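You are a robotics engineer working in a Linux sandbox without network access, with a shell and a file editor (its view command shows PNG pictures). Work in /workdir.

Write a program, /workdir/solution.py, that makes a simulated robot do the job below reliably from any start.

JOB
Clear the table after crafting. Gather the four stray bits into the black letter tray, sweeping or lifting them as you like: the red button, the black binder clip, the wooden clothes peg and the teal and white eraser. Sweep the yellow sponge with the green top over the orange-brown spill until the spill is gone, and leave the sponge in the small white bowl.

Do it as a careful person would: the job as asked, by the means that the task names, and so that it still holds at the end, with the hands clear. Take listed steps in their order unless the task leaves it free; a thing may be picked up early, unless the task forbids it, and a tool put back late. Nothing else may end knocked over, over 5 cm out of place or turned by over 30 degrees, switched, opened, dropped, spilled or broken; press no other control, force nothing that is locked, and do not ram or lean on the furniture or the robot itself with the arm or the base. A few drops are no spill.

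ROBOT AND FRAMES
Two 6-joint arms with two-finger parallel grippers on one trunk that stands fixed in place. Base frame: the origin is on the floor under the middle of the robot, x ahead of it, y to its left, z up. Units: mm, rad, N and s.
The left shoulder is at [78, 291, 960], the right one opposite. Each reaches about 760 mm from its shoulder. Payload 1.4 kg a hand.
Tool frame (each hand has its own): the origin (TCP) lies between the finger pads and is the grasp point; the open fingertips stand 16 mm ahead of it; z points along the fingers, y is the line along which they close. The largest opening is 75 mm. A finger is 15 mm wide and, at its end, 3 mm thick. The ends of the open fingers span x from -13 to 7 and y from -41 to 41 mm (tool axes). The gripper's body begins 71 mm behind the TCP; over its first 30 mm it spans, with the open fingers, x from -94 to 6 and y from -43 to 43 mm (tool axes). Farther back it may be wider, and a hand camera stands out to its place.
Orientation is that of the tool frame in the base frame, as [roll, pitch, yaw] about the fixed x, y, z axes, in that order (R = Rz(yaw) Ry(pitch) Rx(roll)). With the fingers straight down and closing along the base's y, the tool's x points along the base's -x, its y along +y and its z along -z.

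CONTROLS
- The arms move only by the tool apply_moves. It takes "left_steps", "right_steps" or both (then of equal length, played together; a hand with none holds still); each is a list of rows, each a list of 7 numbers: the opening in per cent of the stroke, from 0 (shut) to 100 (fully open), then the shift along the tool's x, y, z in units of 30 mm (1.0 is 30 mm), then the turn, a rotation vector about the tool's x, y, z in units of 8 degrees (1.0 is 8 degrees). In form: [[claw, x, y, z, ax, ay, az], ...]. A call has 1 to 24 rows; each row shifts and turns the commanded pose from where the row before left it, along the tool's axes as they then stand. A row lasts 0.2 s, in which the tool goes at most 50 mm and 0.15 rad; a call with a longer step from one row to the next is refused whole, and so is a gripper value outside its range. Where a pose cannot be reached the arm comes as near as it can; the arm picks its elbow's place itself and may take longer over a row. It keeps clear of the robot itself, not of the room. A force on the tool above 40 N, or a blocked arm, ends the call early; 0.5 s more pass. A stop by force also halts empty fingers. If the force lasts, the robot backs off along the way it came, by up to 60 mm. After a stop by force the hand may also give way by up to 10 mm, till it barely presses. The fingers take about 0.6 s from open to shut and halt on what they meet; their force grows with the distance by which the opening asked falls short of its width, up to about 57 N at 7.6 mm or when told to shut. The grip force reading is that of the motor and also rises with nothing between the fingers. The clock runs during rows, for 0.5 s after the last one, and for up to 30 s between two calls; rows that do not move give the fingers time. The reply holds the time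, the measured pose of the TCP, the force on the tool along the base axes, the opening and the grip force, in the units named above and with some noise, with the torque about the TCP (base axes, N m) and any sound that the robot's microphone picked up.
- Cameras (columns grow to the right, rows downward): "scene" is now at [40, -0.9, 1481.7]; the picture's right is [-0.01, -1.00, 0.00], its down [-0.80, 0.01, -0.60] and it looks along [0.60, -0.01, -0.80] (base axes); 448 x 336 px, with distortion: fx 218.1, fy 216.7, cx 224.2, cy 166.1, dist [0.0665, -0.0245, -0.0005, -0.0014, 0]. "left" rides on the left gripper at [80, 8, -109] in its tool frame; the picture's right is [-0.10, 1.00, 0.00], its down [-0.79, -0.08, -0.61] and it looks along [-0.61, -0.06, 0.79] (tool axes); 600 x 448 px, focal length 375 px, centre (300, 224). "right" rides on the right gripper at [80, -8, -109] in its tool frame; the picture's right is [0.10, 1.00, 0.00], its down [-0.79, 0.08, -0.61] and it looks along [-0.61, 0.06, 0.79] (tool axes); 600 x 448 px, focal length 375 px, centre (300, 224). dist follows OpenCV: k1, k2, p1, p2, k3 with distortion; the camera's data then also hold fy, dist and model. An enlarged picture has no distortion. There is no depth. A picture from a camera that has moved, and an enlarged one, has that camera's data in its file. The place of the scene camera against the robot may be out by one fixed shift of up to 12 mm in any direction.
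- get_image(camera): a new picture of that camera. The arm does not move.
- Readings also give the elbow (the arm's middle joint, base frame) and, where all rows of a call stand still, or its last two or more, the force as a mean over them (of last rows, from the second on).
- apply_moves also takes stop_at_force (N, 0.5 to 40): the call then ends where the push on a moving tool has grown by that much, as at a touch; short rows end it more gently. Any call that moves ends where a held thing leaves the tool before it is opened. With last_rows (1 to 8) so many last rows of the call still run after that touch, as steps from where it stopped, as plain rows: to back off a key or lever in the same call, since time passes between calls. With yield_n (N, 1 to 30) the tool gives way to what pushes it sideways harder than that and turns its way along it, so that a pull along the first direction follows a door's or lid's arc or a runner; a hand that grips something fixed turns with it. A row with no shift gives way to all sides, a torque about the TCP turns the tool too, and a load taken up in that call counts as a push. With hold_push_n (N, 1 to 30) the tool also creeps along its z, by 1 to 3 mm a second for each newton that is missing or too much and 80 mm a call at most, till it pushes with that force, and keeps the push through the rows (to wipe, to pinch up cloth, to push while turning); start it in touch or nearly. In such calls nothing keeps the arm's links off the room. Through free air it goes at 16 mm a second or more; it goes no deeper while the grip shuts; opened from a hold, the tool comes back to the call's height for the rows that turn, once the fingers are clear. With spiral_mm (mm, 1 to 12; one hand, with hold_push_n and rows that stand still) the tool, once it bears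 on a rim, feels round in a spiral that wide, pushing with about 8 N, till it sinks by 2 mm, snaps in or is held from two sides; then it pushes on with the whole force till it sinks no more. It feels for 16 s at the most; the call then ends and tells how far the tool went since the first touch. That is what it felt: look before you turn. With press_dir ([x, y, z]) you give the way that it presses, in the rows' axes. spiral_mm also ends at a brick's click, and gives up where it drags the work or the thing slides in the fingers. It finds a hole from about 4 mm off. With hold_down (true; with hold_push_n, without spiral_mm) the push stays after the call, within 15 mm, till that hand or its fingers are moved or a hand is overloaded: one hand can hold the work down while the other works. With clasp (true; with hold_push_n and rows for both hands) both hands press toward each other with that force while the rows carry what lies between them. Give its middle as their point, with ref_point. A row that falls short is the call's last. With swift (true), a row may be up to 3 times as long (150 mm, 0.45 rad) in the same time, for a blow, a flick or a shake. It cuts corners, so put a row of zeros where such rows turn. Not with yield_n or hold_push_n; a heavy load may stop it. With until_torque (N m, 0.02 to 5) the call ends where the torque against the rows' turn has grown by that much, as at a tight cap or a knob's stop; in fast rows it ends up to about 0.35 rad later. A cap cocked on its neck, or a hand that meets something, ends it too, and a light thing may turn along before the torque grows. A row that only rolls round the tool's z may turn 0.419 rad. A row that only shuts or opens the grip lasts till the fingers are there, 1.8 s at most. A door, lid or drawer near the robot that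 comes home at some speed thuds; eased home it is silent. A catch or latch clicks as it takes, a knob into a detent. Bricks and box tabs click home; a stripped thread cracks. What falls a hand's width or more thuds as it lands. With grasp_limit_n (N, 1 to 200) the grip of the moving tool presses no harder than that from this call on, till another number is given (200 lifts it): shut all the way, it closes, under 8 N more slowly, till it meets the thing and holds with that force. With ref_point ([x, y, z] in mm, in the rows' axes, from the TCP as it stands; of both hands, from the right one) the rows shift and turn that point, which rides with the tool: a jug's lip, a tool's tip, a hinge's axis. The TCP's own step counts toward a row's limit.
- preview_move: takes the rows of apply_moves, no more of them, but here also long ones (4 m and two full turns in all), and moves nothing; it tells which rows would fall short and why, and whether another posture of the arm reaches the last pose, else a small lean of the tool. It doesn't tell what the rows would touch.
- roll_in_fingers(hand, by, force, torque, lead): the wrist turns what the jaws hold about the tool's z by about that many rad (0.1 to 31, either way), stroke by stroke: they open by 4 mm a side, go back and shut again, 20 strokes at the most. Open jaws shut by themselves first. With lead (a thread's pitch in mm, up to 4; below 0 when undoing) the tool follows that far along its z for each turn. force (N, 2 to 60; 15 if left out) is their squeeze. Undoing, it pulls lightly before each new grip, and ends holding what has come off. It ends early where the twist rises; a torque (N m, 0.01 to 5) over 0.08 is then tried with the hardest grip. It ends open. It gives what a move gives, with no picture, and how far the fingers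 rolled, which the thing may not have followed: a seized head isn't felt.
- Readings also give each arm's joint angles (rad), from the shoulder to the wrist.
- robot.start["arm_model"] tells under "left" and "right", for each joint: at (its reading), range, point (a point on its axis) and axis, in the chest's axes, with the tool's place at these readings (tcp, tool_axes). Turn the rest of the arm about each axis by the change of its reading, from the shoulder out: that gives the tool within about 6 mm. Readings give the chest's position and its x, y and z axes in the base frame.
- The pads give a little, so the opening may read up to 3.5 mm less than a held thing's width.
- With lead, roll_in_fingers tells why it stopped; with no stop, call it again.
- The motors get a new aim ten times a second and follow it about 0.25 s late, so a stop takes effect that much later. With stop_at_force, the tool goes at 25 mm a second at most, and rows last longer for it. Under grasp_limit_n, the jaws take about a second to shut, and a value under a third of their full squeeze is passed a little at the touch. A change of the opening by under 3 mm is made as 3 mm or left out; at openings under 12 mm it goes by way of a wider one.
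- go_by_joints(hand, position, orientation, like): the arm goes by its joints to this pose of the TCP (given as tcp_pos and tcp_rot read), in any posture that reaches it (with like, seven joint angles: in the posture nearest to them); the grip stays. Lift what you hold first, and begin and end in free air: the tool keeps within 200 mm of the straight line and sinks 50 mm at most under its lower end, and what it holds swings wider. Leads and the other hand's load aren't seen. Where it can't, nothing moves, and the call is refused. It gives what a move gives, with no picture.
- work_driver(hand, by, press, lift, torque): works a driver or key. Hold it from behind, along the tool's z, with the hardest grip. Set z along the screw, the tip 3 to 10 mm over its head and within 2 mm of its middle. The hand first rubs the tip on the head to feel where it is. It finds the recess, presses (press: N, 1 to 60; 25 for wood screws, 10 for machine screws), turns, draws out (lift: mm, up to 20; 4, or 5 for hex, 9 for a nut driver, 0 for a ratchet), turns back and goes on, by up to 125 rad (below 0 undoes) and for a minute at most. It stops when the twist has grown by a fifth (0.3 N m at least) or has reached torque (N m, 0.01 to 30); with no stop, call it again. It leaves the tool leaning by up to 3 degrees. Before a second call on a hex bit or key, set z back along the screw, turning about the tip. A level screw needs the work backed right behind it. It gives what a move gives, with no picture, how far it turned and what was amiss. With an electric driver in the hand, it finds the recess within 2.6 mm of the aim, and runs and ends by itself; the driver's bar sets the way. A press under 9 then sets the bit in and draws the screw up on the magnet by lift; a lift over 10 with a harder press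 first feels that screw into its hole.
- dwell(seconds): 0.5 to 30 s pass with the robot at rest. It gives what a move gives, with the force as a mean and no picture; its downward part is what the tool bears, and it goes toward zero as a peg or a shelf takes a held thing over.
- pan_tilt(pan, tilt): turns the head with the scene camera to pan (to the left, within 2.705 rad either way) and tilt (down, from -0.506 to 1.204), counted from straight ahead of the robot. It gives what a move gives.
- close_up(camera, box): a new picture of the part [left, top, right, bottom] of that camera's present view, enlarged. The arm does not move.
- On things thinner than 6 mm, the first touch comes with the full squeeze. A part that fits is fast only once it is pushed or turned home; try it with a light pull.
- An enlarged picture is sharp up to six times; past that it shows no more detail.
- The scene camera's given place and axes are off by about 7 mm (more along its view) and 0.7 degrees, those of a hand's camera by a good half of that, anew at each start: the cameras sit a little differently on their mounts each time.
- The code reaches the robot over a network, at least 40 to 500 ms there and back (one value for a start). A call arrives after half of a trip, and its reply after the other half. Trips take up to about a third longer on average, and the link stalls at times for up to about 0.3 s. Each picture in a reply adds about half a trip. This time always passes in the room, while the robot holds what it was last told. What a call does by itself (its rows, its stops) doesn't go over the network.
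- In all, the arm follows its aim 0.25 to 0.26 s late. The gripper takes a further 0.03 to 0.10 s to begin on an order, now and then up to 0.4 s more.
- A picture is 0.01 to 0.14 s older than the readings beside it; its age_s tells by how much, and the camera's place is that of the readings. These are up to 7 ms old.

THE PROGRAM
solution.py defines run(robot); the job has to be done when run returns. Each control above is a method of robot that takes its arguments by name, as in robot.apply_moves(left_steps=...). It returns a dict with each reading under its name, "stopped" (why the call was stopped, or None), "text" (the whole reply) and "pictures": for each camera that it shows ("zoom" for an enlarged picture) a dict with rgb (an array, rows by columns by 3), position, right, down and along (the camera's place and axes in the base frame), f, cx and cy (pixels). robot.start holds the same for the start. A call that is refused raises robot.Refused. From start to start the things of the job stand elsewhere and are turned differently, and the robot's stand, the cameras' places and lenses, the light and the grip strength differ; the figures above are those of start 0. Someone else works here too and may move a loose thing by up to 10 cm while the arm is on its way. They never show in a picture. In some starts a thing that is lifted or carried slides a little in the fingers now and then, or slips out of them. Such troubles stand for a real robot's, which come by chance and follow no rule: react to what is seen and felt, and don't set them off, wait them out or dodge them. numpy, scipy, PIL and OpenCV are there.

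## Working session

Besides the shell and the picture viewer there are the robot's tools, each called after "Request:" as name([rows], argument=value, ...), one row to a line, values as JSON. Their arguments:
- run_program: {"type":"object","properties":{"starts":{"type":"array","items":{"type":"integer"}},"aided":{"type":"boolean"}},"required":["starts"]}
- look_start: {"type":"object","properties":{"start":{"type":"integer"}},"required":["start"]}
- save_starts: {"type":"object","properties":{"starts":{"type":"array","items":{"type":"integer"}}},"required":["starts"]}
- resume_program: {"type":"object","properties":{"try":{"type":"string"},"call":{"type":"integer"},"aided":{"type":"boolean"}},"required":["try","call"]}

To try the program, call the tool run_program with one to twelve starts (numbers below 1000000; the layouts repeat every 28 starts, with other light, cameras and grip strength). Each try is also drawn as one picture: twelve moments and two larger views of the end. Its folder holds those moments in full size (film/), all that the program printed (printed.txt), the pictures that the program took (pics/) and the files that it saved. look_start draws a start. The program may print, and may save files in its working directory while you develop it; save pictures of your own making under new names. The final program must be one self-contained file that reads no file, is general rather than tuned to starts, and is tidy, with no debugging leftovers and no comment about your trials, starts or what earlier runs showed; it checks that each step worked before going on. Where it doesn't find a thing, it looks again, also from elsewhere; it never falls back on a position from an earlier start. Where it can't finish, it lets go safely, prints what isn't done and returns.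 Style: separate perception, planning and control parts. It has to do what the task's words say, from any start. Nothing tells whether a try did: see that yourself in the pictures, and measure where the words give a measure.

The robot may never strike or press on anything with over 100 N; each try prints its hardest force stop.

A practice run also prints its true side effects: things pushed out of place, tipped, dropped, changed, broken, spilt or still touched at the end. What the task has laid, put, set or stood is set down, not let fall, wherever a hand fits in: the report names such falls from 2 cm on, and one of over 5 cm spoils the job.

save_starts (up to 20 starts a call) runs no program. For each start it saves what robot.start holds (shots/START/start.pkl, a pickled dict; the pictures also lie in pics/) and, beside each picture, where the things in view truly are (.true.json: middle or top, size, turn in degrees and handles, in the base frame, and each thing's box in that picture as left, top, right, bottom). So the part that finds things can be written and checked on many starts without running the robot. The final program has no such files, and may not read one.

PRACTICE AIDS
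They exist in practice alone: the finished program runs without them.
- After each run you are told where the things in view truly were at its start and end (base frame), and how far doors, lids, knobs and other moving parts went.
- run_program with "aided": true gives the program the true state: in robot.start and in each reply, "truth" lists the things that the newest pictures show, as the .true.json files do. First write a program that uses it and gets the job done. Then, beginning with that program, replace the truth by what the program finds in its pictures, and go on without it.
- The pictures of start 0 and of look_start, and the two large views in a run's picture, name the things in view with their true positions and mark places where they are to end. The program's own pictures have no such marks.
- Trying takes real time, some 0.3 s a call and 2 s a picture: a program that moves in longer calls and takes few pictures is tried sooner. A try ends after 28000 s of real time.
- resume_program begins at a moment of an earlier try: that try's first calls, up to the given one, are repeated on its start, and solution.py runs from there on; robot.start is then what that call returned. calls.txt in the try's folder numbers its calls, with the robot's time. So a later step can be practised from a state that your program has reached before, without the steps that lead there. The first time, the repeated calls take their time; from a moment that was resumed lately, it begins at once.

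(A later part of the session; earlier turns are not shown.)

```bash
cd /workdir/dev; cat p1_base.py p4_move.py
```

```text
"""Clear the craft table: four stray bits into the letter tray, wipe the spill, sponge into the bowl.

Geometry    rotations, arm kinematics, and the shapes of the things and of the hand
Perception  finds outlines by colour, fits the shapes to them, and calibrates arms and cameras
Planning    picks viewing poses, grasps, places in the tray and wiping strokes
Control     turns planned poses into guarded moves
Job         the steps of the task, each checked before the next begins

Units are mm, rad and N. Poses are (position, rotation matrix) in the calibrated base frame.
"""
from contextlib import suppress
from dataclasses import dataclass, replace
from functools import cached_property
from itertools import cycle

import cv2
import numpy as np
from scipy.optimize import least_squares
from scipy.spatial.transform import Rotation

# ======================================================================================
# Geometry
# ======================================================================================

TABLE_Z = 760.0                      # the calibration takes up any difference to the real height
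UP = np.array([0.0, 0.0, 1.0])
DOWN = np.diag([-1.0, 1.0, -1.0])    # tool axes with the fingers straight down
TIP = 16.0                           # the fingertips stand this far ahead of the TCP
STROKE = 75.0
WALL = 3.0                           # thickness of the walls and floors of tray and bowl
SIDES = ("left", "right")


def turn(vector):
    return Rotation.from_rotvec(vector).as_matrix()


def turn_vector(matrix):
    return Rotation.from_matrix(matrix).as_rotvec()


def turn_z(angle):
    c, s = np.cos(angle), np.sin(angle)
    zero, one = np.zeros_like(c), np.ones_like(c)
    return np.moveaxis(np.array([[c, -s, zero], [s, c, zero], [zero, zero, one]]), (0, 1), (-2, -1))


def heading(angle):
    return np.stack([np.cos(angle), np.sin(angle), np.zeros_like(angle)], axis=-1)


def wrap(angle):
    return (angle + np.pi) % (2 * np.pi) - np.pi


def square_up(matrix):
    return Rotation.from_matrix(matrix).as_matrix()


def combinations(*choices):
    return [grid.ravel() for grid in np.meshgrid(*choices, indexing="ij")]


def oblong(half_x, half_y, radius, middle=0.0):
    """Plan of a rectangle with rounded corners; a circle if the radius is as large as the halves."""
    angles = (np.arange(24) + 0.5) * np.pi / 12
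    rim = np.c_[np.cos(angles), np.sin(angles)]
    return np.sign(rim) * [half_x - radius, half_y - radius] + radius * rim + [middle, 0.0]


def mirrored(half_plan):
    half_plan = np.array(half_plan, float)
    return np.r_[half_plan, half_plan[::-1] * [1, -1]]


def prism(plan, bottom, top):
    return np.r_[np.c_[plan, np.full(len(plan), bottom)], np.c_[plan, np.full(len(plan), top)]]


@dataclass(frozen=True, eq=False)
class Shape:
    """A thing at rest, with x along its length and z up from the surface below it."""
    colour: str               # the colour class that its outline is made of
    coloured: np.ndarray      # corners of the part that has this colour
    size: tuple               # length, width and height of the whole thing
    marks: np.ndarray = None  # points on its other parts, which tell its ends apart
    hold: float = 0.0         # x of the best place for the fingers
    sleeve: bool = False      # the colour covers the top and the long sides, but not the ends

    @property
    def radius(self):
        """Of the corners in plan: things as wide as long are round."""
        return self.size[1] / 2 if self.size[0] == self.size[1] else 3.0

    @property
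    def body(self):
        return prism(oblong(self.size[0] / 2, self.size[1] / 2, self.radius), 0.0, self.size[2])

    def toppled(self, taper=0.0, hold=0.0):
        """The same thing fallen on its side; a wedge that widens by the angle `taper` lies on its flank."""
        length, width, height = self.size
        rotation = turn([0.0, taper, 0.0]) @ turn([np.pi / 2, 0.0, 0.0])
        shift = np.array([0.0, height / 2, 0.5 - (self.coloured @ rotation.T)[:, 2].min()])
        marks = None if self.marks is None else self.marks @ rotation.T + shift
        return Shape(self.colour, self.coloured @ rotation.T + shift, (length, height, width), marks, hold, self.sleeve)

    def corners_seen_from(self, eye):
        """Corners of the coloured outline for one or many eye points in the shape's own axes."""
        corners = np.broadcast_to(self.coloured, eye.shape[:-1] + self.coloured.shape).copy()
        if self.sleeve:
            facing = eye[..., None, 1] * np.sign(self.coloured[:, 1]) > self.size[1] / 2 + 0.08 * eye[..., 2:]
            corners[..., 2] = np.where(facing, corners[..., 2], self.coloured[:, 2].max())
        return corners


CLIP_WIRES = np.array([(x, side * (8.0 - 0.37 * x), 12.5 + level * (6.4 + 0.05 * x))
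                       for x in np.arange(0.0, -15.0, -2.0) for side in (-1, 1) for level in (-1, 1)])
ERASER_WHITE_END = np.array([(x, y, z) for x in (14.0, 20.0, 26.0) for y in (-5.0, 5.0) for z in (9.0, 12.0)])
CLIP = Shape("black", prism(mirrored([(20.0, 0.8), (3.5, 6.8)]), 0, 25), (40, 26, 25), CLIP_WIRES,
             hold=-12.0)        # by the ends of its handles, since its wedge shoots out of the fingers
PEG = Shape("wood", prism(mirrored([(36, 2.7), (30, 5.6), (-36, 9.0)]), 0, 10), (72, 17, 10), hold=4.0)
ERASER = Shape("teal", prism(oblong(19.2, 11.2, 0.5, -10.3), 0.5, 12.2), (62, 22, 12), ERASER_WHITE_END, sleeve=True)
SPONGE = Shape("sponge", prism(oblong(45, 30, 7), 1.5, 31), (90, 60, 32))
SHAPES = {      # the ways in which each thing can lie, the usual one first
    "button": (Shape("red", prism(oblong(10.8, 10.8, 10.8), 0.6, 3.4), (22, 22, 4)),),
    "clip": (CLIP, CLIP.toppled(0.35, hold=9.0)),
    "peg": (PEG, PEG.toppled(0.05)),
    "eraser": (ERASER, ERASER.toppled()),
    "sponge": (SPONGE, SPONGE.toppled()),
    "bowl": (Shape("white", prism(oblong(54.3, 54.3, 54.3), 44, 45.5), (110, 110, 46)),),
    "tray": (Shape("dark", prism(oblong(150, 110, 5), 0, 65), (300, 220, 65)),),
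}
BITS = ("button", "clip", "peg", "eraser")


@dataclass
class Thing:
    """Where a thing is: x, y and yaw of its shape, which stands on the height `floor`."""
    name: str
    shape: Shape
    place: np.ndarray
    floor: float = TABLE_Z

    @property
    def foot(self):
        return np.r_[self.place[:2], self.floor]

    @property
    def middle(self):
        return self.foot + UP * self.shape.size[2] / 2

    @property
    def yaw(self):
        return self.place[2]

    def to_base(self, points):
        return points @ turn_z(self.yaw).T + self.foot

    def to_own(self, points):
        return (points - self.foot) @ turn_z(self.yaw)

    def corners_seen_from(self, eye):
        return self.to_base(self.shape.corners_seen_from(self.to_own(eye)))

    def beside(self, points):
        """How far points lie outside the thing's plan (below zero: inside)."""
        beyond = np.abs(self.to_own(points)[..., :2]) - np.array(self.shape.size[:2]) / 2 + self.shape.radius
        return np.linalg.norm(np.maximum(beyond, 0), axis=-1) + np.minimum(beyond.max(axis=-1), 0) - self.shape.radius

    def distance(self, points, from_inside=False):
        """Signed distance of points to the thing as a solid, or to its walls from the inside."""
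        flat = -self.beside(points) - WALL if from_inside else self.beside(points)
        above = points[..., 2] - self.floor - self.shape.size[2]
        return np.hypot(np.maximum(flat, 0), np.maximum(above, 0)) + np.minimum(np.maximum(flat, above), 0)


def finger_corners(gap, side):
    """Corners of one finger in the tool frame: a wedge that grows from the tip toward the body."""
    sections = ((0.0, -4.0, 3.0), (66.0, -94.0, 22.0), (87.0, -94.0, 22.0))
    return np.array([(x, side * (gap / 2 + y), TIP - back) for back, heel, thickness in sections
                     for x in (heel, 7.0) for y in (0.0, thickness)])


HAND_BODY = prism(oblong(50.0, 62.0, 1.0, -44.0), -140.0, -63.0)
HAND_CAMERA = prism(oblong(45.0, 28.0, 1.0, 55.0), -150.0, -92.0)


class Kinematics:
    """One arm. The calibration adds offsets to the joint readings and a shift to the whole arm."""
    USED = [0, 1, 3, 4, 5, 6]
    LIMIT_MARGIN = 0.06
    STRAIGHTEST_ELBOW = 0.6

    def __init__(self, start, side):
        model = start["arm_model"][side]
        chest, axes = np.array(start["chest position"]), np.array(start["chest axes"])
        self.home = np.array(model["at"])[self.USED]
        self.points = np.array(model["point"])[self.USED] @ axes + chest
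        self.axes = np.array(model["axis"])[self.USED] @ axes
        self.axes /= np.linalg.norm(self.axes, axis=1, keepdims=True)
        self.tcp = np.array(model["tcp"]) @ axes + chest
        self.tool = square_up((np.array(model["tool_axes"]) @ axes).T)
        self.range = np.array(model["range"])[self.USED]
        self.low, self.high = self.range[:, 0] + self.LIMIT_MARGIN, self.range[:, 1] - self.LIMIT_MARGIN
        self.low[2] = self.STRAIGHTEST_ELBOW
        self.offsets, self.shift = np.zeros(6), np.zeros(3)

    def _steps(self, joints):
        return turn((self.axes * (joints - self.home)[..., None]).reshape(-1, 3)).reshape(joints.shape + (3, 3))

    def read_pose(self, joints):
        """The pose that the robot reports for these joint readings (one set or many)."""
        steps = self._steps(np.asarray(joints))
        position, rotation = self.tcp, self.tool
        for k in range(5, -1, -1):
            step = steps[..., k, :, :]
            position = (step @ (position - self.points[k])[..., None])[..., 0] + self.points[k]
            rotation = step @ rotation
        return position, rotation

    def true_pose(self, joints):
        position, rotation = self.read_pose(joints + self.offsets)
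        return position + self.shift, rotation

    def skeleton(self, joints):
        """Where the six joints truly are."""
        steps, points = self._steps(joints + self.offsets), self.points.copy()
        for k in range(4, -1, -1):
            points[k + 1:] = (points[k + 1:] - self.points[k]) @ steps[k].T + self.points[k]
        return points + self.shift

    def joints_of_reading(self, pose, near):
        return self._solve(self.read_pose, pose, np.asarray(near, float), -np.inf, np.inf)[0]

    def reach(self, pose, within=0.3):
        """Joint readings that bring the tool truly to a pose (one or many), and whether they get there."""
        azimuth = self.azimuth(pose[0])
        yaw = np.arctan2(-pose[1][..., 0, 1], pose[1][..., 1, 1])
        sense = np.sign(self.axes[0, 2])
        guess = np.stack(np.broadcast_arrays(sense * azimuth, 0.6, 1.4, 1.0, np.pi / 2,
                                             sense * wrap(azimuth - yaw)), axis=-1)
        joints, misses = self._solve(self.true_pose, pose, guess, self.low, self.high)
        return joints, misses < within

    def azimuth(self, point):
        return np.arctan2(point[..., 1] - self.points[0, 1], point[..., 0] - self.points[0, 0])

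    @staticmethod
    def _solve(forward, pose, joints, low, high):
        lever, nudge = 200.0, 1e-4
        wanted, wanted_axes = pose[0][..., None, :], pose[1][..., None, :, :]
        step = 0.0
        for _ in range(16):
            joints = np.clip(joints + step, low, high)
            positions, axes = forward(joints[..., None, :] + np.r_[np.zeros((1, 6)), nudge * np.eye(6)])
            twists = np.cross(axes, wanted_axes, axis=-2).sum(axis=-1) / 2
            errors = np.concatenate([wanted - positions, lever * twists], axis=-1)
            misses = np.linalg.norm(errors[..., 0, :], axis=-1)
            if misses.max() < 0.02:
                break
            slopes = (errors[..., :1, :] - errors[..., 1:, :]) / nudge
            step = np.linalg.solve(slopes @ slopes.swapaxes(-1, -2) + 10 * np.eye(6),
                                   slopes @ errors[..., 0, :, None])[..., 0]
            step /= np.maximum(1.0, np.abs(step).max(axis=-1, keepdims=True) / 0.5)
        return joints, misses


# ======================================================================================
# Control
# ======================================================================================


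class Setback(Exception):
    """A step did not work."""


class Arm:
    """Moves one arm to true poses. Each move starts from the measured pose, so it takes up earlier errors."""
    ROW_SHIFT, ROW_TURN, MOST_ROWS = 30.0, np.radians(8.0), 24
    RUN_UP = np.array([0.014, 0.035, 0.03, -0.025, 0.01, 0.018])     # more than each joint's play
    CREEP = 3.5                                                      # mm a row when feeling for a touch

    def __init__(self, robot, readings, side, kinematics):
        self.robot, self.readings, self.side, self.kinematics = robot, readings, side, kinematics
        self.claw = 100.0
        self.opened = STROKE        # the gap that the fingers were last opened to
        self.grip = None            # while a thing is carried

    @property
    def read_pose(self):
        return (np.array(self.readings[f"{self.side}_tcp_pos"]),
                Rotation.from_euler("xyz", self.readings[f"{self.side}_tcp_rot"]).as_matrix())

    @property
    def joints(self):
        near = np.array(self.readings[f"{self.side}_joint angles"])[Kinematics.USED]
        return self.kinematics.joints_of_reading(self.read_pose, near)

    @property
    def pose(self):
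        return self.kinematics.true_pose(self.joints)

    @property
    def gap(self):
        return self.readings[f"{self.side}_finger_gap"]

    @property
    def holds(self):
        """Whether something keeps the fingers from closing as far as they are told."""
        if self.grip is None:
            return False
        pressing = self.readings[f"{self.side}_grip_force"] > 3.0
        return self.gap > self.grip.shut_to + 2.0 or (self.grip.shut_to > 0.0 and pressing)

    def play(self, steps, **options):
        """Plays rows of six numbers each. The gap, not the robot's alarm, decides whether a thing is lost."""
        for first in range(0, len(steps), self.MOST_ROWS):
            rows = [[self.claw, *map(float, step)] for step in steps[first:first + self.MOST_ROWS]]
            try:
                self.readings.update(self.robot.apply_moves(**{f"{self.side}_steps": rows}, **options))
            except self.robot.Refused as refusal:
                raise Setback(f"a move was refused ({refusal})") from refusal
            stopped = self.readings["stopped"]
            if self.grip is not None and not self.holds:
                self.grip = None
                raise Setback("it has slipped from the fingers")
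            if stopped and "left the tool" not in stopped:
                raise Setback(f"the {self.side} arm was {stopped}")
            if stopped:
                return

    def joints_for(self, pose):
        joints, reached = self.kinematics.reach(pose, within=12.0)
        if not reached:
            raise Setback("a pose is out of reach")
        return joints

    def steps(self, start, goal, pace):
        """Rows for a straight line between two postures, easing in and out; the wrist turns as its joints do."""
        line = self.kinematics.read_pose(goal)[0] - self.kinematics.read_pose(start)[0]
        for count in range(1, 200):
            shares = (1 - np.cos(np.linspace(0, np.pi, count + 1)))[:, None] / 2
            rotations = self.kinematics.read_pose(start + shares * (goal - start))[1]
            shifts = np.einsum("nij,ni->nj", rotations[:-1], np.diff(shares, axis=0) * line)
            turns = turn_vector(rotations[:-1].transpose(0, 2, 1) @ rotations[1:])
            if np.linalg.norm(shifts, axis=1).max() <= pace and np.linalg.norm(turns, axis=1).max() <= 0.14:
                break
        return np.c_[shifts / self.ROW_SHIFT, turns / self.ROW_TURN]

    def off(self, pose):
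        return np.linalg.norm(self.pose[0] - pose[0])

    def go(self, pose, pace=45.0, within=8.0):
        goal = self.joints_for(pose)
        for _ in range(5):
            self.play(self.steps(self.joints, goal, pace))
            if self.off(pose) < within and not self.readings["stopped"]:
                return
        if self.off(pose) > 20.0:
            raise Setback(f"the {self.side} arm does not get where it is sent")

    def settle(self, pose, within=1.5):
        """Comes down to a pose exactly. Every joint arrives from one side, so its friction lags alike each time."""
        goal = self.joints_for(pose)
        for _ in range(4):
            self.play(np.r_[self.steps(self.joints, goal - self.RUN_UP, 20.0), np.zeros((1, 6)),
                            self.steps(goal - self.RUN_UP, goal, 10.0)])
            if self.off(pose) < within:
                return

    def slide(self, shift, pace, **options):
        """Shifts the commanded pose without correcting it, as is right while contact bends the wrist."""
        count = int(np.ceil(np.linalg.norm(shift) / pace))
        step = np.r_[self.pose[1].T @ shift / (count * self.ROW_SHIFT), np.zeros(3)]
        self.play(np.tile(step, (count, 1)), **options)

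    def rise_to(self, height):
        for _ in range(5):
            missing = height - self.pose[0][2]
            if missing < 4.0:
                return
            self.slide(UP * missing, 15.0)

    def ease_up(self, height):
        """Takes the hand's weight off what it bears on, and lifts it by about this much."""
        goal = self.pose[0][2] + height
        for _ in range(6):
            if self.pose[0][2] < goal:
                self.slide(UP * 2.5, 2.5)

    def pressing(self, force):
        return {"hold_push_n": force, "press_dir": [float(part) for part in -self.pose[1].T @ UP]}

    def touch_down(self, force, expected, lowest):
        """Creeps down till the tool bears on something, or till the TCP is at `lowest`; returns its height."""
        for _ in range(20):
            height = self.pose[0][2]
            rows = int(np.clip((height - expected) / self.CREEP, 4, self.MOST_ROWS))
            self.play(np.zeros((rows, 6)), **self.pressing(force))
            if height - self.pose[0][2] < 1.2 or self.pose[0][2] < lowest:
                break
        return self.pose[0][2]

    def open_to(self, gap):
        self.opened, self.grip = min(float(gap), STROKE), None
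        self.claw = 100.0 * self.opened / STROKE
        self.play(np.zeros((1, 6)))

    def shut(self, grip):
        """Closes the fingers with a grip's force; true if they hold something of the right width."""
        self.claw = 100.0 * grip.shut_to / STROKE
        self.play(np.zeros((1, 6)), grasp_limit_n=grip.force)
        self.play(np.zeros((2, 6)))
        self.grip = grip
        if not self.holds or self.gap > grip.widest:
            self.grip = None
        return self.holds


class Cameras:
    """Takes pictures and hands them on as views, together with the arms' readings."""
    HEAD_TILT = 1.0

    def __init__(self, robot, readings, arms, calibration):
        self.robot, self.arms, self.calibration = robot, arms, calibration
        readings.update(robot.pan_tilt(pan=0.0, tilt=self.HEAD_TILT))
        self.overview = robot.get_image(camera="scene")["pictures"]["scene"]

    def view(self, source, picture, rgb, missing, focal, centre):
        joints = {side: arm.joints for side, arm in self.arms.items()}
        if source in joints:
            joints[source] = self.calibration.joints_at_picture(source, picture, joints[source])
        gaps = {side: arm.gap for side, arm in self.arms.items()}
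        return View(source, rgb, missing, focal, np.array(centre), camera_pose(picture), joints, gaps)

    def from_hand(self, side):
        picture = self.robot.get_image(camera=side)["pictures"][side]
        missing = np.zeros(picture["rgb"].shape[:2], bool)
        return self.view(side, picture, picture["rgb"], missing, picture["f"], (picture["cx"], picture["cy"]))

    def from_head(self, area, tiles=1):
        """An enlarged view of the table between the bounds ((x, x), (y, y)), made of tiles side by side."""
        overview = self.overview
        position, axes = camera_pose(overview)
        corners = (np.array([(x, y, TABLE_Z) for x in area[0] for y in area[1]]) - position) @ axes
        pixels = overview["f"] * corners[:, :2] / corners[:, 2:] + (overview["cx"], overview["cy"])
        (left, top), (right, bottom) = np.clip([pixels.min(axis=0), pixels.max(axis=0)], 3,
                                               np.array(overview["rgb"].shape[1::-1]) - 3)
        cuts = np.linspace(left, right, tiles + 1)
        boxes = [[int(a - 3), int(top), int(b + 3), int(bottom)] for a, b in zip(cuts, cuts[1:])]
        pictures = [self.robot.close_up(camera="scene", box=box)["pictures"]["zoom"] for box in boxes]
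        return self.view("scene", pictures[0], *stitched(pictures))
```

```bash
cd /workdir/dev; cat p5_job.py
```

```text
# ======================================================================================
# Job
# ======================================================================================


class Job:
    TRIES = 5
    LANDMARKS = ("button", "peg", "eraser", "sponge", "bowl")
    CALIBRATION_VIEWS = ((1.2, 300.0), (-1.2, 300.0), (0.0, 240.0), (1.2, 240.0), (-1.2, 240.0), (0.0, 330.0))

    def __init__(self, robot):
        readings = dict(robot.start)
        self.observer = Observer(robot.start)
        self.calibration, self.things = self.observer.calibration, self.observer.things
        self.arms = {side: Arm(robot, readings, side, self.calibration.arms[side]) for side in SIDES}
        self.cameras = Cameras(robot, readings, self.arms, self.calibration)
        self.gathered = {}          # the bits in the tray, with their places where these are known
        self.spill = None           # the points that the spill covered at first
        self.stain = None           # those that are still to be wiped
        self.stowed = False
        self.nudges_left = 2        # which keeps the tray near its place
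        self.grasp = None           # the last one
        self.search_swivels = cycle((0.0, 0.9, -0.9))

    def do(self):
        """Works through the task; returns the parts that are not done."""
        self.park_both()
        for arm in self.arms.values():
            self.persist(self.calibrate, arm)
        self.calibration.settled = True
        self.survey()
        for _ in range(2):
            self.gather_bits()
            if not (self.wiped and self.stowed):
                self.persist(self.use_sponge)
        self.park_both()
        return self.undone()

    @property
    def wiped(self):
        return self.spill is not None and len(self.stain) == 0

    def undone(self):
        parts = {f"the {name} is not in the tray": name in self.gathered for name in BITS}
        parts.update({"the spill is not gone": self.wiped, "the sponge is not in the bowl": self.stowed})
        return [part for part, done in parts.items() if not done]

    def persist(self, step, *arguments):
        return any(self.attempt(step, *arguments) for _ in range(self.TRIES))

    def attempt(self, step, *arguments):
        """Tries a step once. After a setback it frees the hands and looks at the table afresh."""
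        try:
            step(*arguments)
            return True
        except Setback as setback:
            print(f"Setback: {setback}.")
        for arm in self.arms.values():
            for remedy in (self.put_back, self.let_go):
                with suppress(Setback):
                    remedy(arm)
        self.park_both()
        self.survey()
        return False

    # ---- moving about ----

    def arm_for(self, point):
        return self.arms["left" if point[1] > 0.0 else "right"]

    def lift_clear(self, arm):
        """Raises the hand till its fingertips, and what they hold, can pass over the tray."""
        arm.rise_to(hovering(arm.pose)[0][2])

    def travel(self, arm, pose):
        """Takes one hand to a pose, high over everything and with the other arm out of the way."""
        for other in self.arms.values():
            if other is not arm:
                self.park(other)
        self.lift_clear(arm)
        arm.go(pose)

    def park(self, arm):
        pose = parking_pose(arm.side)
        if arm.off(pose) > 60.0:
            self.lift_clear(arm)
            arm.go(pose)

    def park_both(self):
        for arm in self.arms.values():
            with suppress(Setback):
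                self.park(arm)

    def put_back(self, arm):
        if arm.holds:
            self.travel(arm, hovering(self.grasp.pose))
            height = self.grasp.pose[0][2]
            arm.touch_down(2.0, height, height - 10.0)

    def let_go(self, arm):
        if 3.0 < arm.gap < arm.opened - 2.0:
            arm.open_to(arm.opened)
        self.lift_clear(arm)
        if arm.gap < STROKE - 2.0:
            arm.open_to(STROKE)

    # ---- looking ----

    def survey(self):
        """Looks over the whole table from the head and brings all that is known up to date."""
        view = self.cameras.from_head(WORK_AREA, tiles=3)
        self.observer.note_table(view)
        study = self.observer.study(view)
        sightings = self.observer.note(study, ["bowl"])
        if not sightings and not self.observer.follow(study, "bowl"):
            self.things.pop("bowl", None)
        self.stowed = "bowl" in self.things and study.sponge_in(self.things["bowl"])
        for name in (*BITS, "sponge"):
            if not self.notice_in_tray(study, name):
                sightings.update(self.observer.note(study, [name]))
            if name in sightings:
                self.gathered.pop(name, None)
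            else:
                self.things.pop(name, None)
        self.notice_spill(study)
        return sightings

    def notice_in_tray(self, study, name):
        if name in BITS and study.in_tray(name):
            self.gathered.setdefault(name, None)
            return True
        return False

    def notice_spill(self, study):
        if self.spill is None:
            self.spill = self.stain = self.observer.find_spill(study)
        return self.spill is not None

    def look_at(self, arm, point, swivel, distance):
        """A study of a point through the hand's camera, or None if the arm cannot look there."""
        pose = plan_view(arm.kinematics, point, swivel, distance)
        if pose is None:
            return None
        self.travel(arm, pose)
        return self.observer.study(self.cameras.from_hand(arm.side))

    def search(self, name, notice):
        """Takes the hands' cameras over the table till `notice` finds what it is after in a study."""
        swivel = next(self.search_swivels)
        for arm in self.arms.values():
            for point in search_points(arm.side):
                study = self.look_at(arm, point, swivel, 330.0)
                if study and notice(study):
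                    return
        raise Setback(f"the {name} is nowhere to be seen")

    def locate(self, name):
        """Searches for a thing that the head has not seen."""
        if name not in self.things:
            self.search(name, lambda study: self.notice_in_tray(study, name) or self.observer.note(study, [name], 18))

    def calibrate(self, arm):
        """Shows the things on the arm's side to its camera from many sides, and fits the arm's errors."""
        before = self.survey()
        marks = {name: Landmark(replace(sighting.thing), [sighting]) for name, sighting in before.items()
                 if name in self.LANDMARKS and self.arm_for(sighting.thing.foot) is arm}
        if not marks:
            raise Setback(f"there is nothing for the {arm.side} hand to take its bearings from")
        self.calibration.start_over(arm.side, list(marks.values()))
        for mark, (swivel, distance) in zip(cycle(marks.values()), self.CALIBRATION_VIEWS):
            study = self.look_at(arm, mark.thing.foot, swivel, distance)
            if study:
                self.observer.note_bearings(study, marks)
        self.park(arm)
        after = self.survey()
        for name in marks:
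            if name not in after or after[name].shift_from(before[name]) > 3.0:
                raise Setback(f"the {name} has been moved")

    # ---- taking and carrying things ----

    def obstacles(self, *apart_from):
        return [thing for name, thing in self.things.items() if name not in apart_from]

    def grasp_for(self, name, like=None):
        thing = self.things[name]
        arm = self.arm_for(thing.foot).kinematics
        obstacles = self.obstacles(name, "bowl" if thing.floor > TABLE_Z else None)
        goals = (tray_goals(arm, self.things.get("tray")) if name in BITS
                 else sponge_goals(arm, self.stain, self.things.get("bowl")))
        return plan_grasp(arm, thing, obstacles, self.observer.table_edge, like, goals)

    def shift_seen(self, arm, name):
        """Looks with the hand's camera; returns how far the thing lies from where it was thought to be."""
        before = self.things[name]
        study = self.observer.study(self.cameras.from_hand(arm.side))
        self.observer.refine(study, [bit for bit in BITS if bit in self.things and bit != name])
        if not self.observer.note(study, [name]) and not study.hides(before):
            raise Setback(f"the {name} is not where it was seen")
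        return np.linalg.norm(self.things[name].foot - before.foot)

    def approach(self, arm, name):
        """Brings the open hand just above a thing, following it if it has been moved."""
        grasp, looked_from = self.grasp_for(name), None
        for _ in range(7):
            if grasp is None or self.arm_for(grasp.thing.foot) is not arm:
                raise Setback(f"there is no way to take the {name}")
            if looked_from is not None and grasp.is_like(looked_from):
                if np.linalg.norm((arm.pose[0] - grasp.pose[0])[:2]) > 12.0:
                    self.travel(arm, hovering(grasp.pose))
                arm.settle(raised(grasp.pose, grasp.thing.shape.size[2] - GRIPS[name].tips + 10.0))
                if self.shift_seen(arm, name) < 3.0:
                    return grasp
            else:
                self.travel(arm, plan_hover(arm.kinematics, grasp))
                arm.open_to(grasp.opening)
                self.shift_seen(arm, name)
            grasp, looked_from = self.grasp_for(name, like=grasp.pose[1]), grasp
        raise Setback(f"the {name} does not stay in one place")

    def take(self, name):
        """Grips a thing and lifts it; returns the arm and the grasp as it came about."""
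        arm, grip = self.arm_for(self.things[name].foot), GRIPS[name]
        self.grasp = grasp = self.approach(arm, name)
        height = grasp.pose[0][2]
        if grip.tips:
            arm.go(grasp.pose, pace=10.0, within=4.0)
        elif arm.touch_down(2.0, height, height - 10.0) > height + 6.0:
            raise Setback(f"a finger has landed on top of something at the {name}")
        if not arm.shut(grip) and arm.gap > grip.widest:      # a fingertip may have caught on the table's edge
            arm.open_to(grasp.opening)
            arm.ease_up(3.0)
            arm.shut(grip)
        if not arm.holds:
            raise Setback(f"the fingers have missed the {name}")
        grasp.pose = arm.pose
        self.lift_clear(arm)
        return arm, grasp

    def release(self, arm):
        """Lets go of a bit that has touched down. The hand first takes its weight off, so that it drags nothing."""
        arm.ease_up(1.5)
        arm.open_to(arm.gap + 14.0)
        self.lift_clear(arm)

    def stays_put(self, name):
        """Sees from the head whether the tray or the bowl is still in its place under the hand."""
        before = self.things[name]
        self.observer.follow(self.observer.study(self.cameras.from_head(around(before, 110.0))), name)
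        if np.linalg.norm(self.things[name].foot - before.foot) > 12.0:
            return False
        self.things[name] = before
        return True

    # ---- the bits ----

    def gather_bits(self):
        """Gathers the bits, those with most room around them first, till the head sees none left."""
        tries = dict.fromkeys(BITS, 0)

        def effort(name):
            grasp = self.grasp_for(name) if name in self.things else None
            return tries[name], -min(grasp.room, 8.0) if grasp else np.inf

        while left := [name for name in BITS if name not in self.gathered and tries[name] < self.TRIES]:
            name = min(left, key=effort)
            tries[name] += 1
            if self.attempt(self.gather, name, 3.0 * tries[name]) and len(left) == 1:
                self.park_both()
                self.survey()

    def gather(self, name, least_room):
        self.locate("tray")
        self.locate(name)
        if name in self.things:
            self.make_room(name, least_room)
        if name in self.gathered:
            return
        arm, grasp = self.take(name)
        pose = self.carry_over_tray(arm, grasp)
        height = pose[0][2]
        if arm.touch_down(2.0, height, height - 12.0) > height + 15.0:
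            raise Setback("something is in the way above the tray's floor")
        self.gathered[name] = grasp.thing_at(pose)
        del self.things[name]
        self.release(arm)

    def make_room(self, name, least_room):
        """Slides the tray a little aside if a bit lies too close to its wall for the fingers."""
        thing, tray, grasp = self.things[name], self.things["tray"], self.grasp_for(name)
        cramped = grasp.room_from([tray]) < least_room if grasp else tray.beside(thing.foot) < 30.0
        arm = self.arm_for(thing.foot)
        poses = plan_nudge(arm.kinematics, thing, tray) if cramped and self.nudges_left else None
        if poses is None:
            return
        self.nudges_left -= 1
        start, end = poses
        self.travel(arm, hovering(start))
        arm.open_to(STROKE)
        for pose in (start, end, start):
            arm.go(pose, pace=8.0, within=4.0)
        self.park(arm)
        self.survey()
        self.locate(name)

    def carry_over_tray(self, arm, grasp):
        for _ in range(3):
            pose = plan_tray_place(arm.kinematics, grasp, self.things["tray"], list(filter(None, self.gathered.values())))
            if pose is None:
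                raise Setback("the tray is out of reach")
            self.travel(arm, hovering(pose))
            if self.stays_put("tray"):
                return pose
        raise Setback("the tray does not stay in one place")

    # ---- the sponge ----

    def use_sponge(self):
        if self.spill is None:
            self.search("spill", self.notice_spill)
        self.locate("bowl")
        self.locate("sponge")
        arm, grasp = self.take("sponge")
        for _ in range(4):
            strokes = None if self.wiped else plan_strokes(arm.kinematics, grasp, self.stain, self.obstacles("sponge"),
                                                           self.observer.table_edge)
            if strokes is None:
                break
            self.wipe(arm, strokes)
            self.check_spill(arm, grasp)
        self.put_in_bowl(arm, grasp)

    def wipe(self, arm, strokes):
        self.travel(arm, hovering(strokes[0][0]))
        for start, end in strokes * 2:
            arm.go(raised(start, SKIM), pace=25.0, within=6.0)
            arm.touch_down(1.0, start[0][2], start[0][2] - 6.0)
            arm.slide(end[0] - start[0], 10.0, **arm.pressing(1.0))
            arm.rise_to(end[0][2] + SKIM)
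        arm.go(raised(strokes[-1][0], SKIM), pace=25.0)

    def check_spill(self, arm, grasp):
        """Holds the sponge aside and sees from the head what is left of the spill."""
        for pose in plan_asides(arm.kinematics, grasp, self.spill):
            self.travel(arm, pose)
            stain = self.observer.study(self.cameras.from_head(bounds(self.spill, 70.0))).remains(self.spill)
            if stain is not None:
                self.stain = stain
                return
        raise Setback("the spill's place cannot be seen")

    def put_in_bowl(self, arm, grasp):
        pose = self.carry_over_bowl(arm, grasp)
        arm.touch_down(2.0, pose[0][2] - 5.0, pose[0][2] - 12.0)
        arm.open_to(STROKE)
        self.park(arm)
        self.survey()
        if not self.stowed:
            raise Setback("the sponge has not settled in the bowl")

    def carry_over_bowl(self, arm, grasp):
        for _ in range(3):
            pose = plan_bowl_place(arm.kinematics, grasp, self.things["bowl"], self.obstacles("sponge", "bowl"))
            if pose is None:
                raise Setback("the bowl is out of reach")
            self.travel(arm, hovering(pose))
            if self.stays_put("bowl"):
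                arm.settle(raised(pose, 10.0))
                if self.stays_put("bowl"):
                    return pose
        raise Setback("the bowl does not stay in one place")


def run(robot):
    for part in Job(robot).do():
        print(f"Not done: {part}.")
```

```bash
cd /workdir/dev; sed -n 1,290p p2_see.py
```

```text
# ======================================================================================
# Perception
# ======================================================================================

WORK_AREA = ((230.0, 800.0), (-640.0, 600.0))     # the part of the room that is searched
OUTLINE_WAYS = heading(np.arange(24) * np.pi / 12)[:, :2]
FINGERTIP_APEX = (4.8, 1.7)     # its x, and its y beyond the finger's inner face, as the hand camera sees it


def bounds(points, margin):
    return tuple((points[:, k].min() - margin, points[:, k].max() + margin) for k in (0, 1))


def around(thing, margin):
    return bounds(thing.to_base(thing.shape.body), margin)


def camera_pose(picture):
    return np.array(picture["position"]), square_up(np.c_[picture["right"], picture["down"], picture["along"]])


@dataclass(eq=False)
class View:
    """An undistorted picture, with the readings that tell where it was taken from."""
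    source: str                    # "scene", "left" or "right"
    rgb: np.ndarray
    missing: np.ndarray            # where it has no picture
    focal: float
    centre: np.ndarray
    read_pose: tuple               # of the camera, as reported
    joints: dict                   # readings of both arms
    gaps: dict

    def rays(self, pixels):
        """Camera-frame rays (z = 1) through these pixel indices."""
        flat = (np.asarray(pixels, float) + 0.5 - self.centre) / self.focal
        return np.concatenate([flat, np.ones(flat.shape[:-1] + (1,))], axis=-1)

    def pixels(self, in_camera):
        return self.focal * in_camera[..., :2] / np.maximum(in_camera[..., 2:], 10.0) + self.centre - 0.5

    def hull_mask(self, in_camera, grow=0):
        mask = np.zeros(self.rgb.shape[:2], np.uint8)
        if (in_camera[:, 2] > 10).any():
            hull = cv2.convexHull(np.round(self.pixels(in_camera)).astype(np.int32))
            cv2.fillConvexPoly(mask, hull, 1)
            if grow:
                cv2.polylines(mask, [hull], True, 1, 2 * grow)
        return mask > 0


def stitched(pictures):
    """Joins enlargements taken from one camera pose: the picture, its gaps, its focal length and centre."""
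    focal = max(picture["f"] for picture in pictures)
    corners = np.array([(np.array(corner) - (p["cx"], p["cy"])) * focal / p["f"]
                        for p in pictures for corner in ((0, 0), p["rgb"].shape[1::-1])])
    centre = -corners.min(axis=0)
    size = tuple(int(side) for side in np.ptp(corners, axis=0))
    total, weight = np.zeros(size[::-1] + (3,), np.float32), np.full(size[::-1], 1e-6, np.float32)
    for p in pictures:
        scale = focal / p["f"]
        warp = np.c_[scale * np.eye(2), centre - 0.5 + scale * (0.5 - np.array([p["cx"], p["cy"]]))]
        share = np.pad(np.ones(np.array(p["rgb"].shape[:2]) - 2, np.uint8), 1)
        share = cv2.warpAffine(cv2.distanceTransform(share, cv2.DIST_L2, 3) + 1e-3, warp, size)
        total += share[..., None] * cv2.warpAffine(p["rgb"], warp, size, borderMode=cv2.BORDER_REPLICATE)
        weight += share
    return total / weight[..., None], weight < 1e-4, focal, centre


def grown(mask, pixels):
    kernel = cv2.getStructuringElement(cv2.MORPH_ELLIPSE, (2 * pixels + 1,) * 2)
    return cv2.dilate(mask.astype(np.uint8), kernel) > 0


def relative_to_table(rgb, bare):
    """Divides a picture by a smooth fit of the table's own colour, which cancels light and cast."""
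    rgb = cv2.GaussianBlur(rgb.astype(np.float32), (0, 0), 0.7) + 1.0
    rows, columns = np.mgrid[0:rgb.shape[0], 0:rgb.shape[1]].astype(np.float32)
    u, v = columns / rgb.shape[1] - 0.5, rows / rgb.shape[0] - 0.5
    terms = np.stack([np.ones_like(u), u, v, u * u, u * v, v * v], axis=-1)
    if bare.sum() < 2000:
        bare = np.ones_like(bare)
    samples, sample_terms = np.log(rgb[bare][::23]), terms[bare][::23]
    light = samples.mean(axis=1)
    typical = np.median(samples[light > np.percentile(light, 80) - 0.5], axis=0)
    weights = np.zeros((6, 3))
    for _ in range(3):
        off = samples - typical - sample_terms @ weights
        plain = (np.ptp(off, axis=1) < 0.12) & (np.abs(off.mean(axis=1)) < 0.25)
        used = sample_terms[plain]
        weights = np.linalg.solve(used.T @ used + (1 + 0.002 * len(used)) * np.eye(6),
                                  used.T @ (samples[plain] - typical))
    return rgb / np.exp(typical + np.clip(terms @ weights, -0.4, 0.4)).astype(np.float32)


def colour_classes(relative, bit_pixels):
    """Masks by colour. Black is judged against the surroundings of patches up to `bit_pixels` wide.

    Since black borders on shadow, it comes in three depths.
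    """
    light = relative.mean(axis=2)
    nearby = cv2.morphologyEx(light, cv2.MORPH_CLOSE, np.ones((bit_pixels, bit_pixels)))
    shade = np.where(np.ptp(relative, axis=2) < 0.13, light / np.minimum(nearby, 0.9), 1.0)
    r, g, b = np.moveaxis(relative / (light[..., None] + 0.05), 2, 0)
    lit = light > 0.22
    return {
        "red": lit & (r - g > 0.4) & (g - b < 0.3 * (r - g)),
        "wood": lit & (r - b > 0.3) & (r - g > 0.05) & (g - b > 0.45 * (r - g)),
        "teal": lit & ((g + b) / 2 - r > np.where(light > 0.8, 0.15, 0.27)) & (b > g - 0.25),
        "sponge": (light > 0.12) & (g - b > 0.2) & (r - g < 0.42 * (g - b)),
        "white": (light > 1.17) & (np.abs(r - b) < 0.4) & (np.abs(r - g) < 0.2),
        "black": shade < 0.56, "deeper black": shade < 0.44, "deepest black": shade < 0.33,
        "dark": (light < 0.45) & (r - b < 0.9),
        "brown": lit & (r - b > 0.4) & (r - g > 0.36 * (r - b)) & (r - g < 0.75 * (r - b)),
    }


@dataclass(eq=False)
class Sighting:
    """The outline of a thing in one view, as its farthest extent in each of OUTLINE_WAYS."""
    view: View
    thing: Thing
    extents: np.ndarray
    trusted: np.ndarray       # False where something hides that end of the outline
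    depth: float
    doubt: float              # about 1 for the worst fit that passes as this thing

    def shift_from(self, other):
        """About how far the outline has moved since another sighting from the same camera pose."""
        shifts = np.abs(self.extents - other.extents)[self.trusted & other.trusted]
        return np.percentile(shifts, 70) * self.depth if len(shifts) else np.inf


def outline_extents(in_camera):
    return (in_camera[..., :2] / in_camera[..., 2:] @ OUTLINE_WAYS.T).max(axis=-2)


class Study:
    """Finds things in one view, given the camera's pose and what is known to be in the way."""

    def __init__(self, view, camera, table_edge, robot_mask, tray, slack):
        self.view, self.slack = view, slack
        self.position, self.axes = camera
        height, width = view.rgb.shape[:2]
        pixels = np.stack(np.meshgrid(np.arange(width), np.arange(height)), axis=-1)
        self.ground = self.on_plane(pixels, TABLE_Z)
        x, y = self.ground[..., 0], self.ground[..., 1]
        self.table = (x > table_edge) & (x < WORK_AREA[0][1]) & (y > WORK_AREA[1][0]) & (y < WORK_AREA[1][1])
        self.blind = np.pad(np.zeros((height - 2, width - 2), bool), 1, constant_values=True)
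        self.blind |= robot_mask | view.missing
        self.tray = self.tray_floor = np.zeros_like(self.blind)
        if tray is not None:
            brim = self.on_plane(pixels, TABLE_Z + tray.shape.size[2])
            self.tray_floor = np.maximum(tray.beside(self.ground), tray.beside(brim)) < -2 * WALL
            corners = self.to_camera(tray.to_base(tray.shape.coloured))
            self.tray = view.hull_mask(corners, grow=int(1 + view.focal * slack / 4))
        self.relative = relative_to_table(view.rgb, self.table & ~self.blind & ~self.tray)
        self.light = self.relative.mean(axis=2)
        self.classes = colour_classes(self.relative, int(50 * view.focal / (self.position[2] - TABLE_Z)) | 1)

    def to_camera(self, points):
        return (points - self.position) @ self.axes

    def on_plane(self, pixels, z):
        rays = self.view.rays(pixels) @ self.axes.T
        return self.position + rays * ((z - self.position[2]) / np.minimum(rays[..., 2:], -0.05))

    def sample(self, image, points):
        columns, rows = np.moveaxis(np.round(self.view.pixels(self.to_camera(points))).astype(int), -1, 0)
        return image[np.clip(rows, 0, image.shape[0] - 1), np.clip(columns, 0, image.shape[1] - 1)]

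    def patches(self, mask, bridge, least=25):
        """Pixel lists of the connected patches of a mask, with gaps up to `bridge` mm closed."""
        distance = np.linalg.norm(self.ground[mask] - self.position, axis=1) if mask.any() else [300.0]
        reach = max(1, round(bridge / 2 * self.view.focal / np.median(distance)))
        count, labels = cv2.connectedComponents(grown(mask, reach).astype(np.uint8))
        owner = labels[rows, columns]
        return [np.c_[columns, rows][owner == k] for k in np.nonzero(np.bincount(owner, minlength=count) >= least)[0]]

    def find(self, name, floor=TABLE_Z):
        """Sightings of a thing in all patches of its colour, however doubtful."""
        colour = SHAPES[name][0].colour
        beyond = {"clip": self.tray | ~self.table, "peg": self.tray | ~self.table, "button": self.tray,
                  "eraser": self.tray, "tray": ~self.table, "bowl": grown(self.classes["sponge"], 2)}
        hidden = self.blind | beyond.get(name, False)
        masks = [mask & ~hidden for label, mask in self.classes.items() if label.endswith(colour)]
        if name == "tray":
            masks = [cv2.morphologyEx(mask.astype(np.uint8), cv2.MORPH_OPEN, np.ones((2, 2))) > 0 for mask in masks]
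        hidden = grown(hidden, 2)
        fits = [self.fit(Thing(name, shape, np.zeros(3), floor), patch, hidden)
                for mask in masks for patch in self.patches(mask, 3.0) for shape in SHAPES[name]]
        return [fit for fit in fits if fit and (name not in BITS or self.stands_free(fit.thing))]

    def fit(self, thing, patch, hidden):
        """Fits a thing's shape to a patch: for every yaw the best position, then the best yaw."""
        shape = thing.shape
        reach = self.view.rays(patch)[:, :2] @ OUTLINE_WAYS.T
        extents = reach.max(axis=0) + 0.3 / self.view.focal
        at_end = reach > extents - 1.0 / self.view.focal
        trusted = ~(at_end & hidden[patch[:, 1], patch[:, 0], None]).any(axis=0)
        spot = self.on_plane(patch.mean(axis=0), thing.floor + shape.coloured[:, 2].mean())
        depth = self.to_camera(spot)[2]
        span = (extents[:12] + extents[12:]).max() * depth / np.linalg.norm(np.ptp(shape.coloured, axis=0))
        if trusted.sum() < 11 or not 0.4 < span < 1.5 or not self.table[tuple(patch.mean(axis=0).astype(int)[::-1])]:
            return None

        yaws = np.radians(np.arange(0.0, 360.0, 1.5))
        turned = turn_z(yaws).transpose(0, 2, 1)
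        corners = shape.corners_seen_from(turned @ (self.position - spot)) @ turned
        feet = np.c_[spot[:2] - corners.mean(axis=1)[:, :2], np.full(len(yaws), thing.floor)]
        near = self.to_camera(spot + np.array([[0, 0, 0], [1, 0, 0], [0, 1, 0]]))
        shifts = OUTLINE_WAYS @ (near[1:, :2] / near[1:, 2:] - near[0, :2] / near[0, 2]).T * depth
        radii = (extents + np.roll(extents, 12)) / 2 * depth
        slopes = np.c_[shifts, radii, np.ones(24)]      # by x, y, scale and a blurred rim
        priors = np.diag(2 / np.array([50.0, 50.0, self.slack, 0.6 * depth / self.view.focal]) ** 2)
        weights = np.tile(trusted.astype(float), (len(yaws), 1))
        for _ in range(4):
            misses = (extents - outline_extents(self.to_camera(corners + feet[:, None]))) * depth
            normal = np.einsum("yk,ki,kj->yij", weights, slopes, slopes) + priors
            steps = np.linalg.solve(normal, ((weights * misses) @ slopes)[..., None])[..., 0]
            feet[:, :2] += steps[:, :2]
            misses -= steps @ slopes.T
            weights = trusted / (1 + (misses / (0.7 + 0.01 * shape.size[0])) ** 2)
        misfits = np.abs(misses[:, trusted]).mean(axis=1) + 0.15 * np.abs(steps[:, 3])
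        doubts = misfits / (0.9 + 0.02 * shape.size[0]) + 0.15 * (shape is not SHAPES[thing.name][0])
        if shape.marks is not None:
            doubts += self.lack_of_marks(shape, shape.marks @ turned + feet[:, None])
        if shape.colour == "black":         # a shadow is never as dark
            doubts += 4.0 * max(np.percentile(self.light[patch[:, 1], patch[:, 0]], 20) - 0.18, 0.0)
        best = np.argmin(doubts)
        thing = replace(thing, place=np.r_[feet[best, :2], yaws[best]])
        return Sighting(self.view, thing, extents, trusted, depth, doubts[best])

    def hides(self, thing):
        return self.sample(self.blind | self.tray, thing.to_base(thing.shape.coloured)).mean() > 0.3

    def stands_free(self, thing):
        """Whether bare table shows around a thing, as it does not around a part of something larger."""
        length, width, height = thing.shape.size
        ring = thing.to_base(prism(oblong(length / 2 + 12, width / 2 + 12, width / 2 + 12), 0.0, height))
        colours = self.sample(self.relative, ring)[~self.sample(self.blind | self.tray | ~self.table, ring)]
        light = colours.mean(axis=1)
        return np.sum((np.ptp(colours, axis=1) < 0.13) & (light > 0.55) & (light < 1.25)) > 0.5 * len(light)

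    @cached_property
    def thin_lines(self):
        smooth = cv2.medianBlur(np.clip(self.light * 128, 0, 255).astype(np.uint8), 11) / 128
        lines = np.minimum(np.abs(self.light - smooth), 0.15) * ~(self.blind | self.classes["black"])
        return cv2.GaussianBlur(cv2.dilate(lines, np.ones((3, 3))), (0, 0), 1.0)

    def lack_of_marks(self, shape, marks):
        """For each trial pose, how little shows of the eraser's white end or of the clip's wires."""
        if shape.sleeve:
            return 0.25 * (1.3 - self.sample(self.light, marks).mean(axis=1))
        return 5.0 * (0.08 - self.sample(self.thin_lines, marks).mean(axis=1))

    def find_rim(self, bowl):
        """The bowl near its last place, told by its bright rim alone, as when much of it is hidden; or None."""
        pitch, reach = 1.5, 75
        steps = pitch * np.arange(-reach - 42, reach + 43)
        grid = bowl.foot + np.stack(np.broadcast_arrays(steps[:, None], steps, bowl.shape.size[2] - 1.0), axis=-1)
        hidden = self.sample(self.blind | grown(self.classes["sponge"], 1), grid)
        light = np.where(hidden, np.nan, self.sample(np.minimum(self.light, 1.5), grid))

        def around_all(radius, way):
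            row, column = np.round(42 + radius * way[:2] / pitch).astype(int)
            return light[row:row + 2 * reach + 1, column:column + 2 * reach + 1]

        votes = 0.0
        for way in heading(np.arange(48) * np.pi / 24):
            rim = np.fmax(around_all(52.5, way), around_all(54.0, way))
            votes += np.nan_to_num(np.clip((rim - around_all(58.0, way)) / 0.2, -1.0, 1.0) * (rim > 0.9)) / 48
        best = np.array(np.unravel_index(np.argmax(votes), votes.shape))
        return replace(bowl, place=bowl.place + np.r_[pitch * (best - reach), 0.0]) if votes.max() > 0.3 else None

    def find_walls(self, tray):
        """The tray near its last place, told by its walls' dark edges alone, as when much of it is hidden; or None."""
        length, width, height = tray.shape.size
        normals = np.repeat(heading(np.arange(4) * np.pi / 2), 12, axis=0)
        along = np.tile(np.linspace(-0.45, 0.45, 12), 4)[:, None]
        walls = (normals / 2 + np.cross(UP, normals) * along) * (length, width, 0.0)
        darkness = cv2.GaussianBlur(np.clip((0.62 - self.light) / 0.25, 0.0, 1.0), (0, 0), 1.0)
        for pitch, count in ((7.0, 16), (2.5, 4), (1.0, 4)):
            steps = pitch * np.arange(-count, count + 1)
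            places = tray.place + np.stack(combinations(steps, steps, steps[::2] / 250.0), axis=1)
            turned = turn_z(places[:, 2]).transpose(0, 2, 1)
            points = walls @ turned + (places * (1, 1, 0) + UP * TABLE_Z)[:, None]
```

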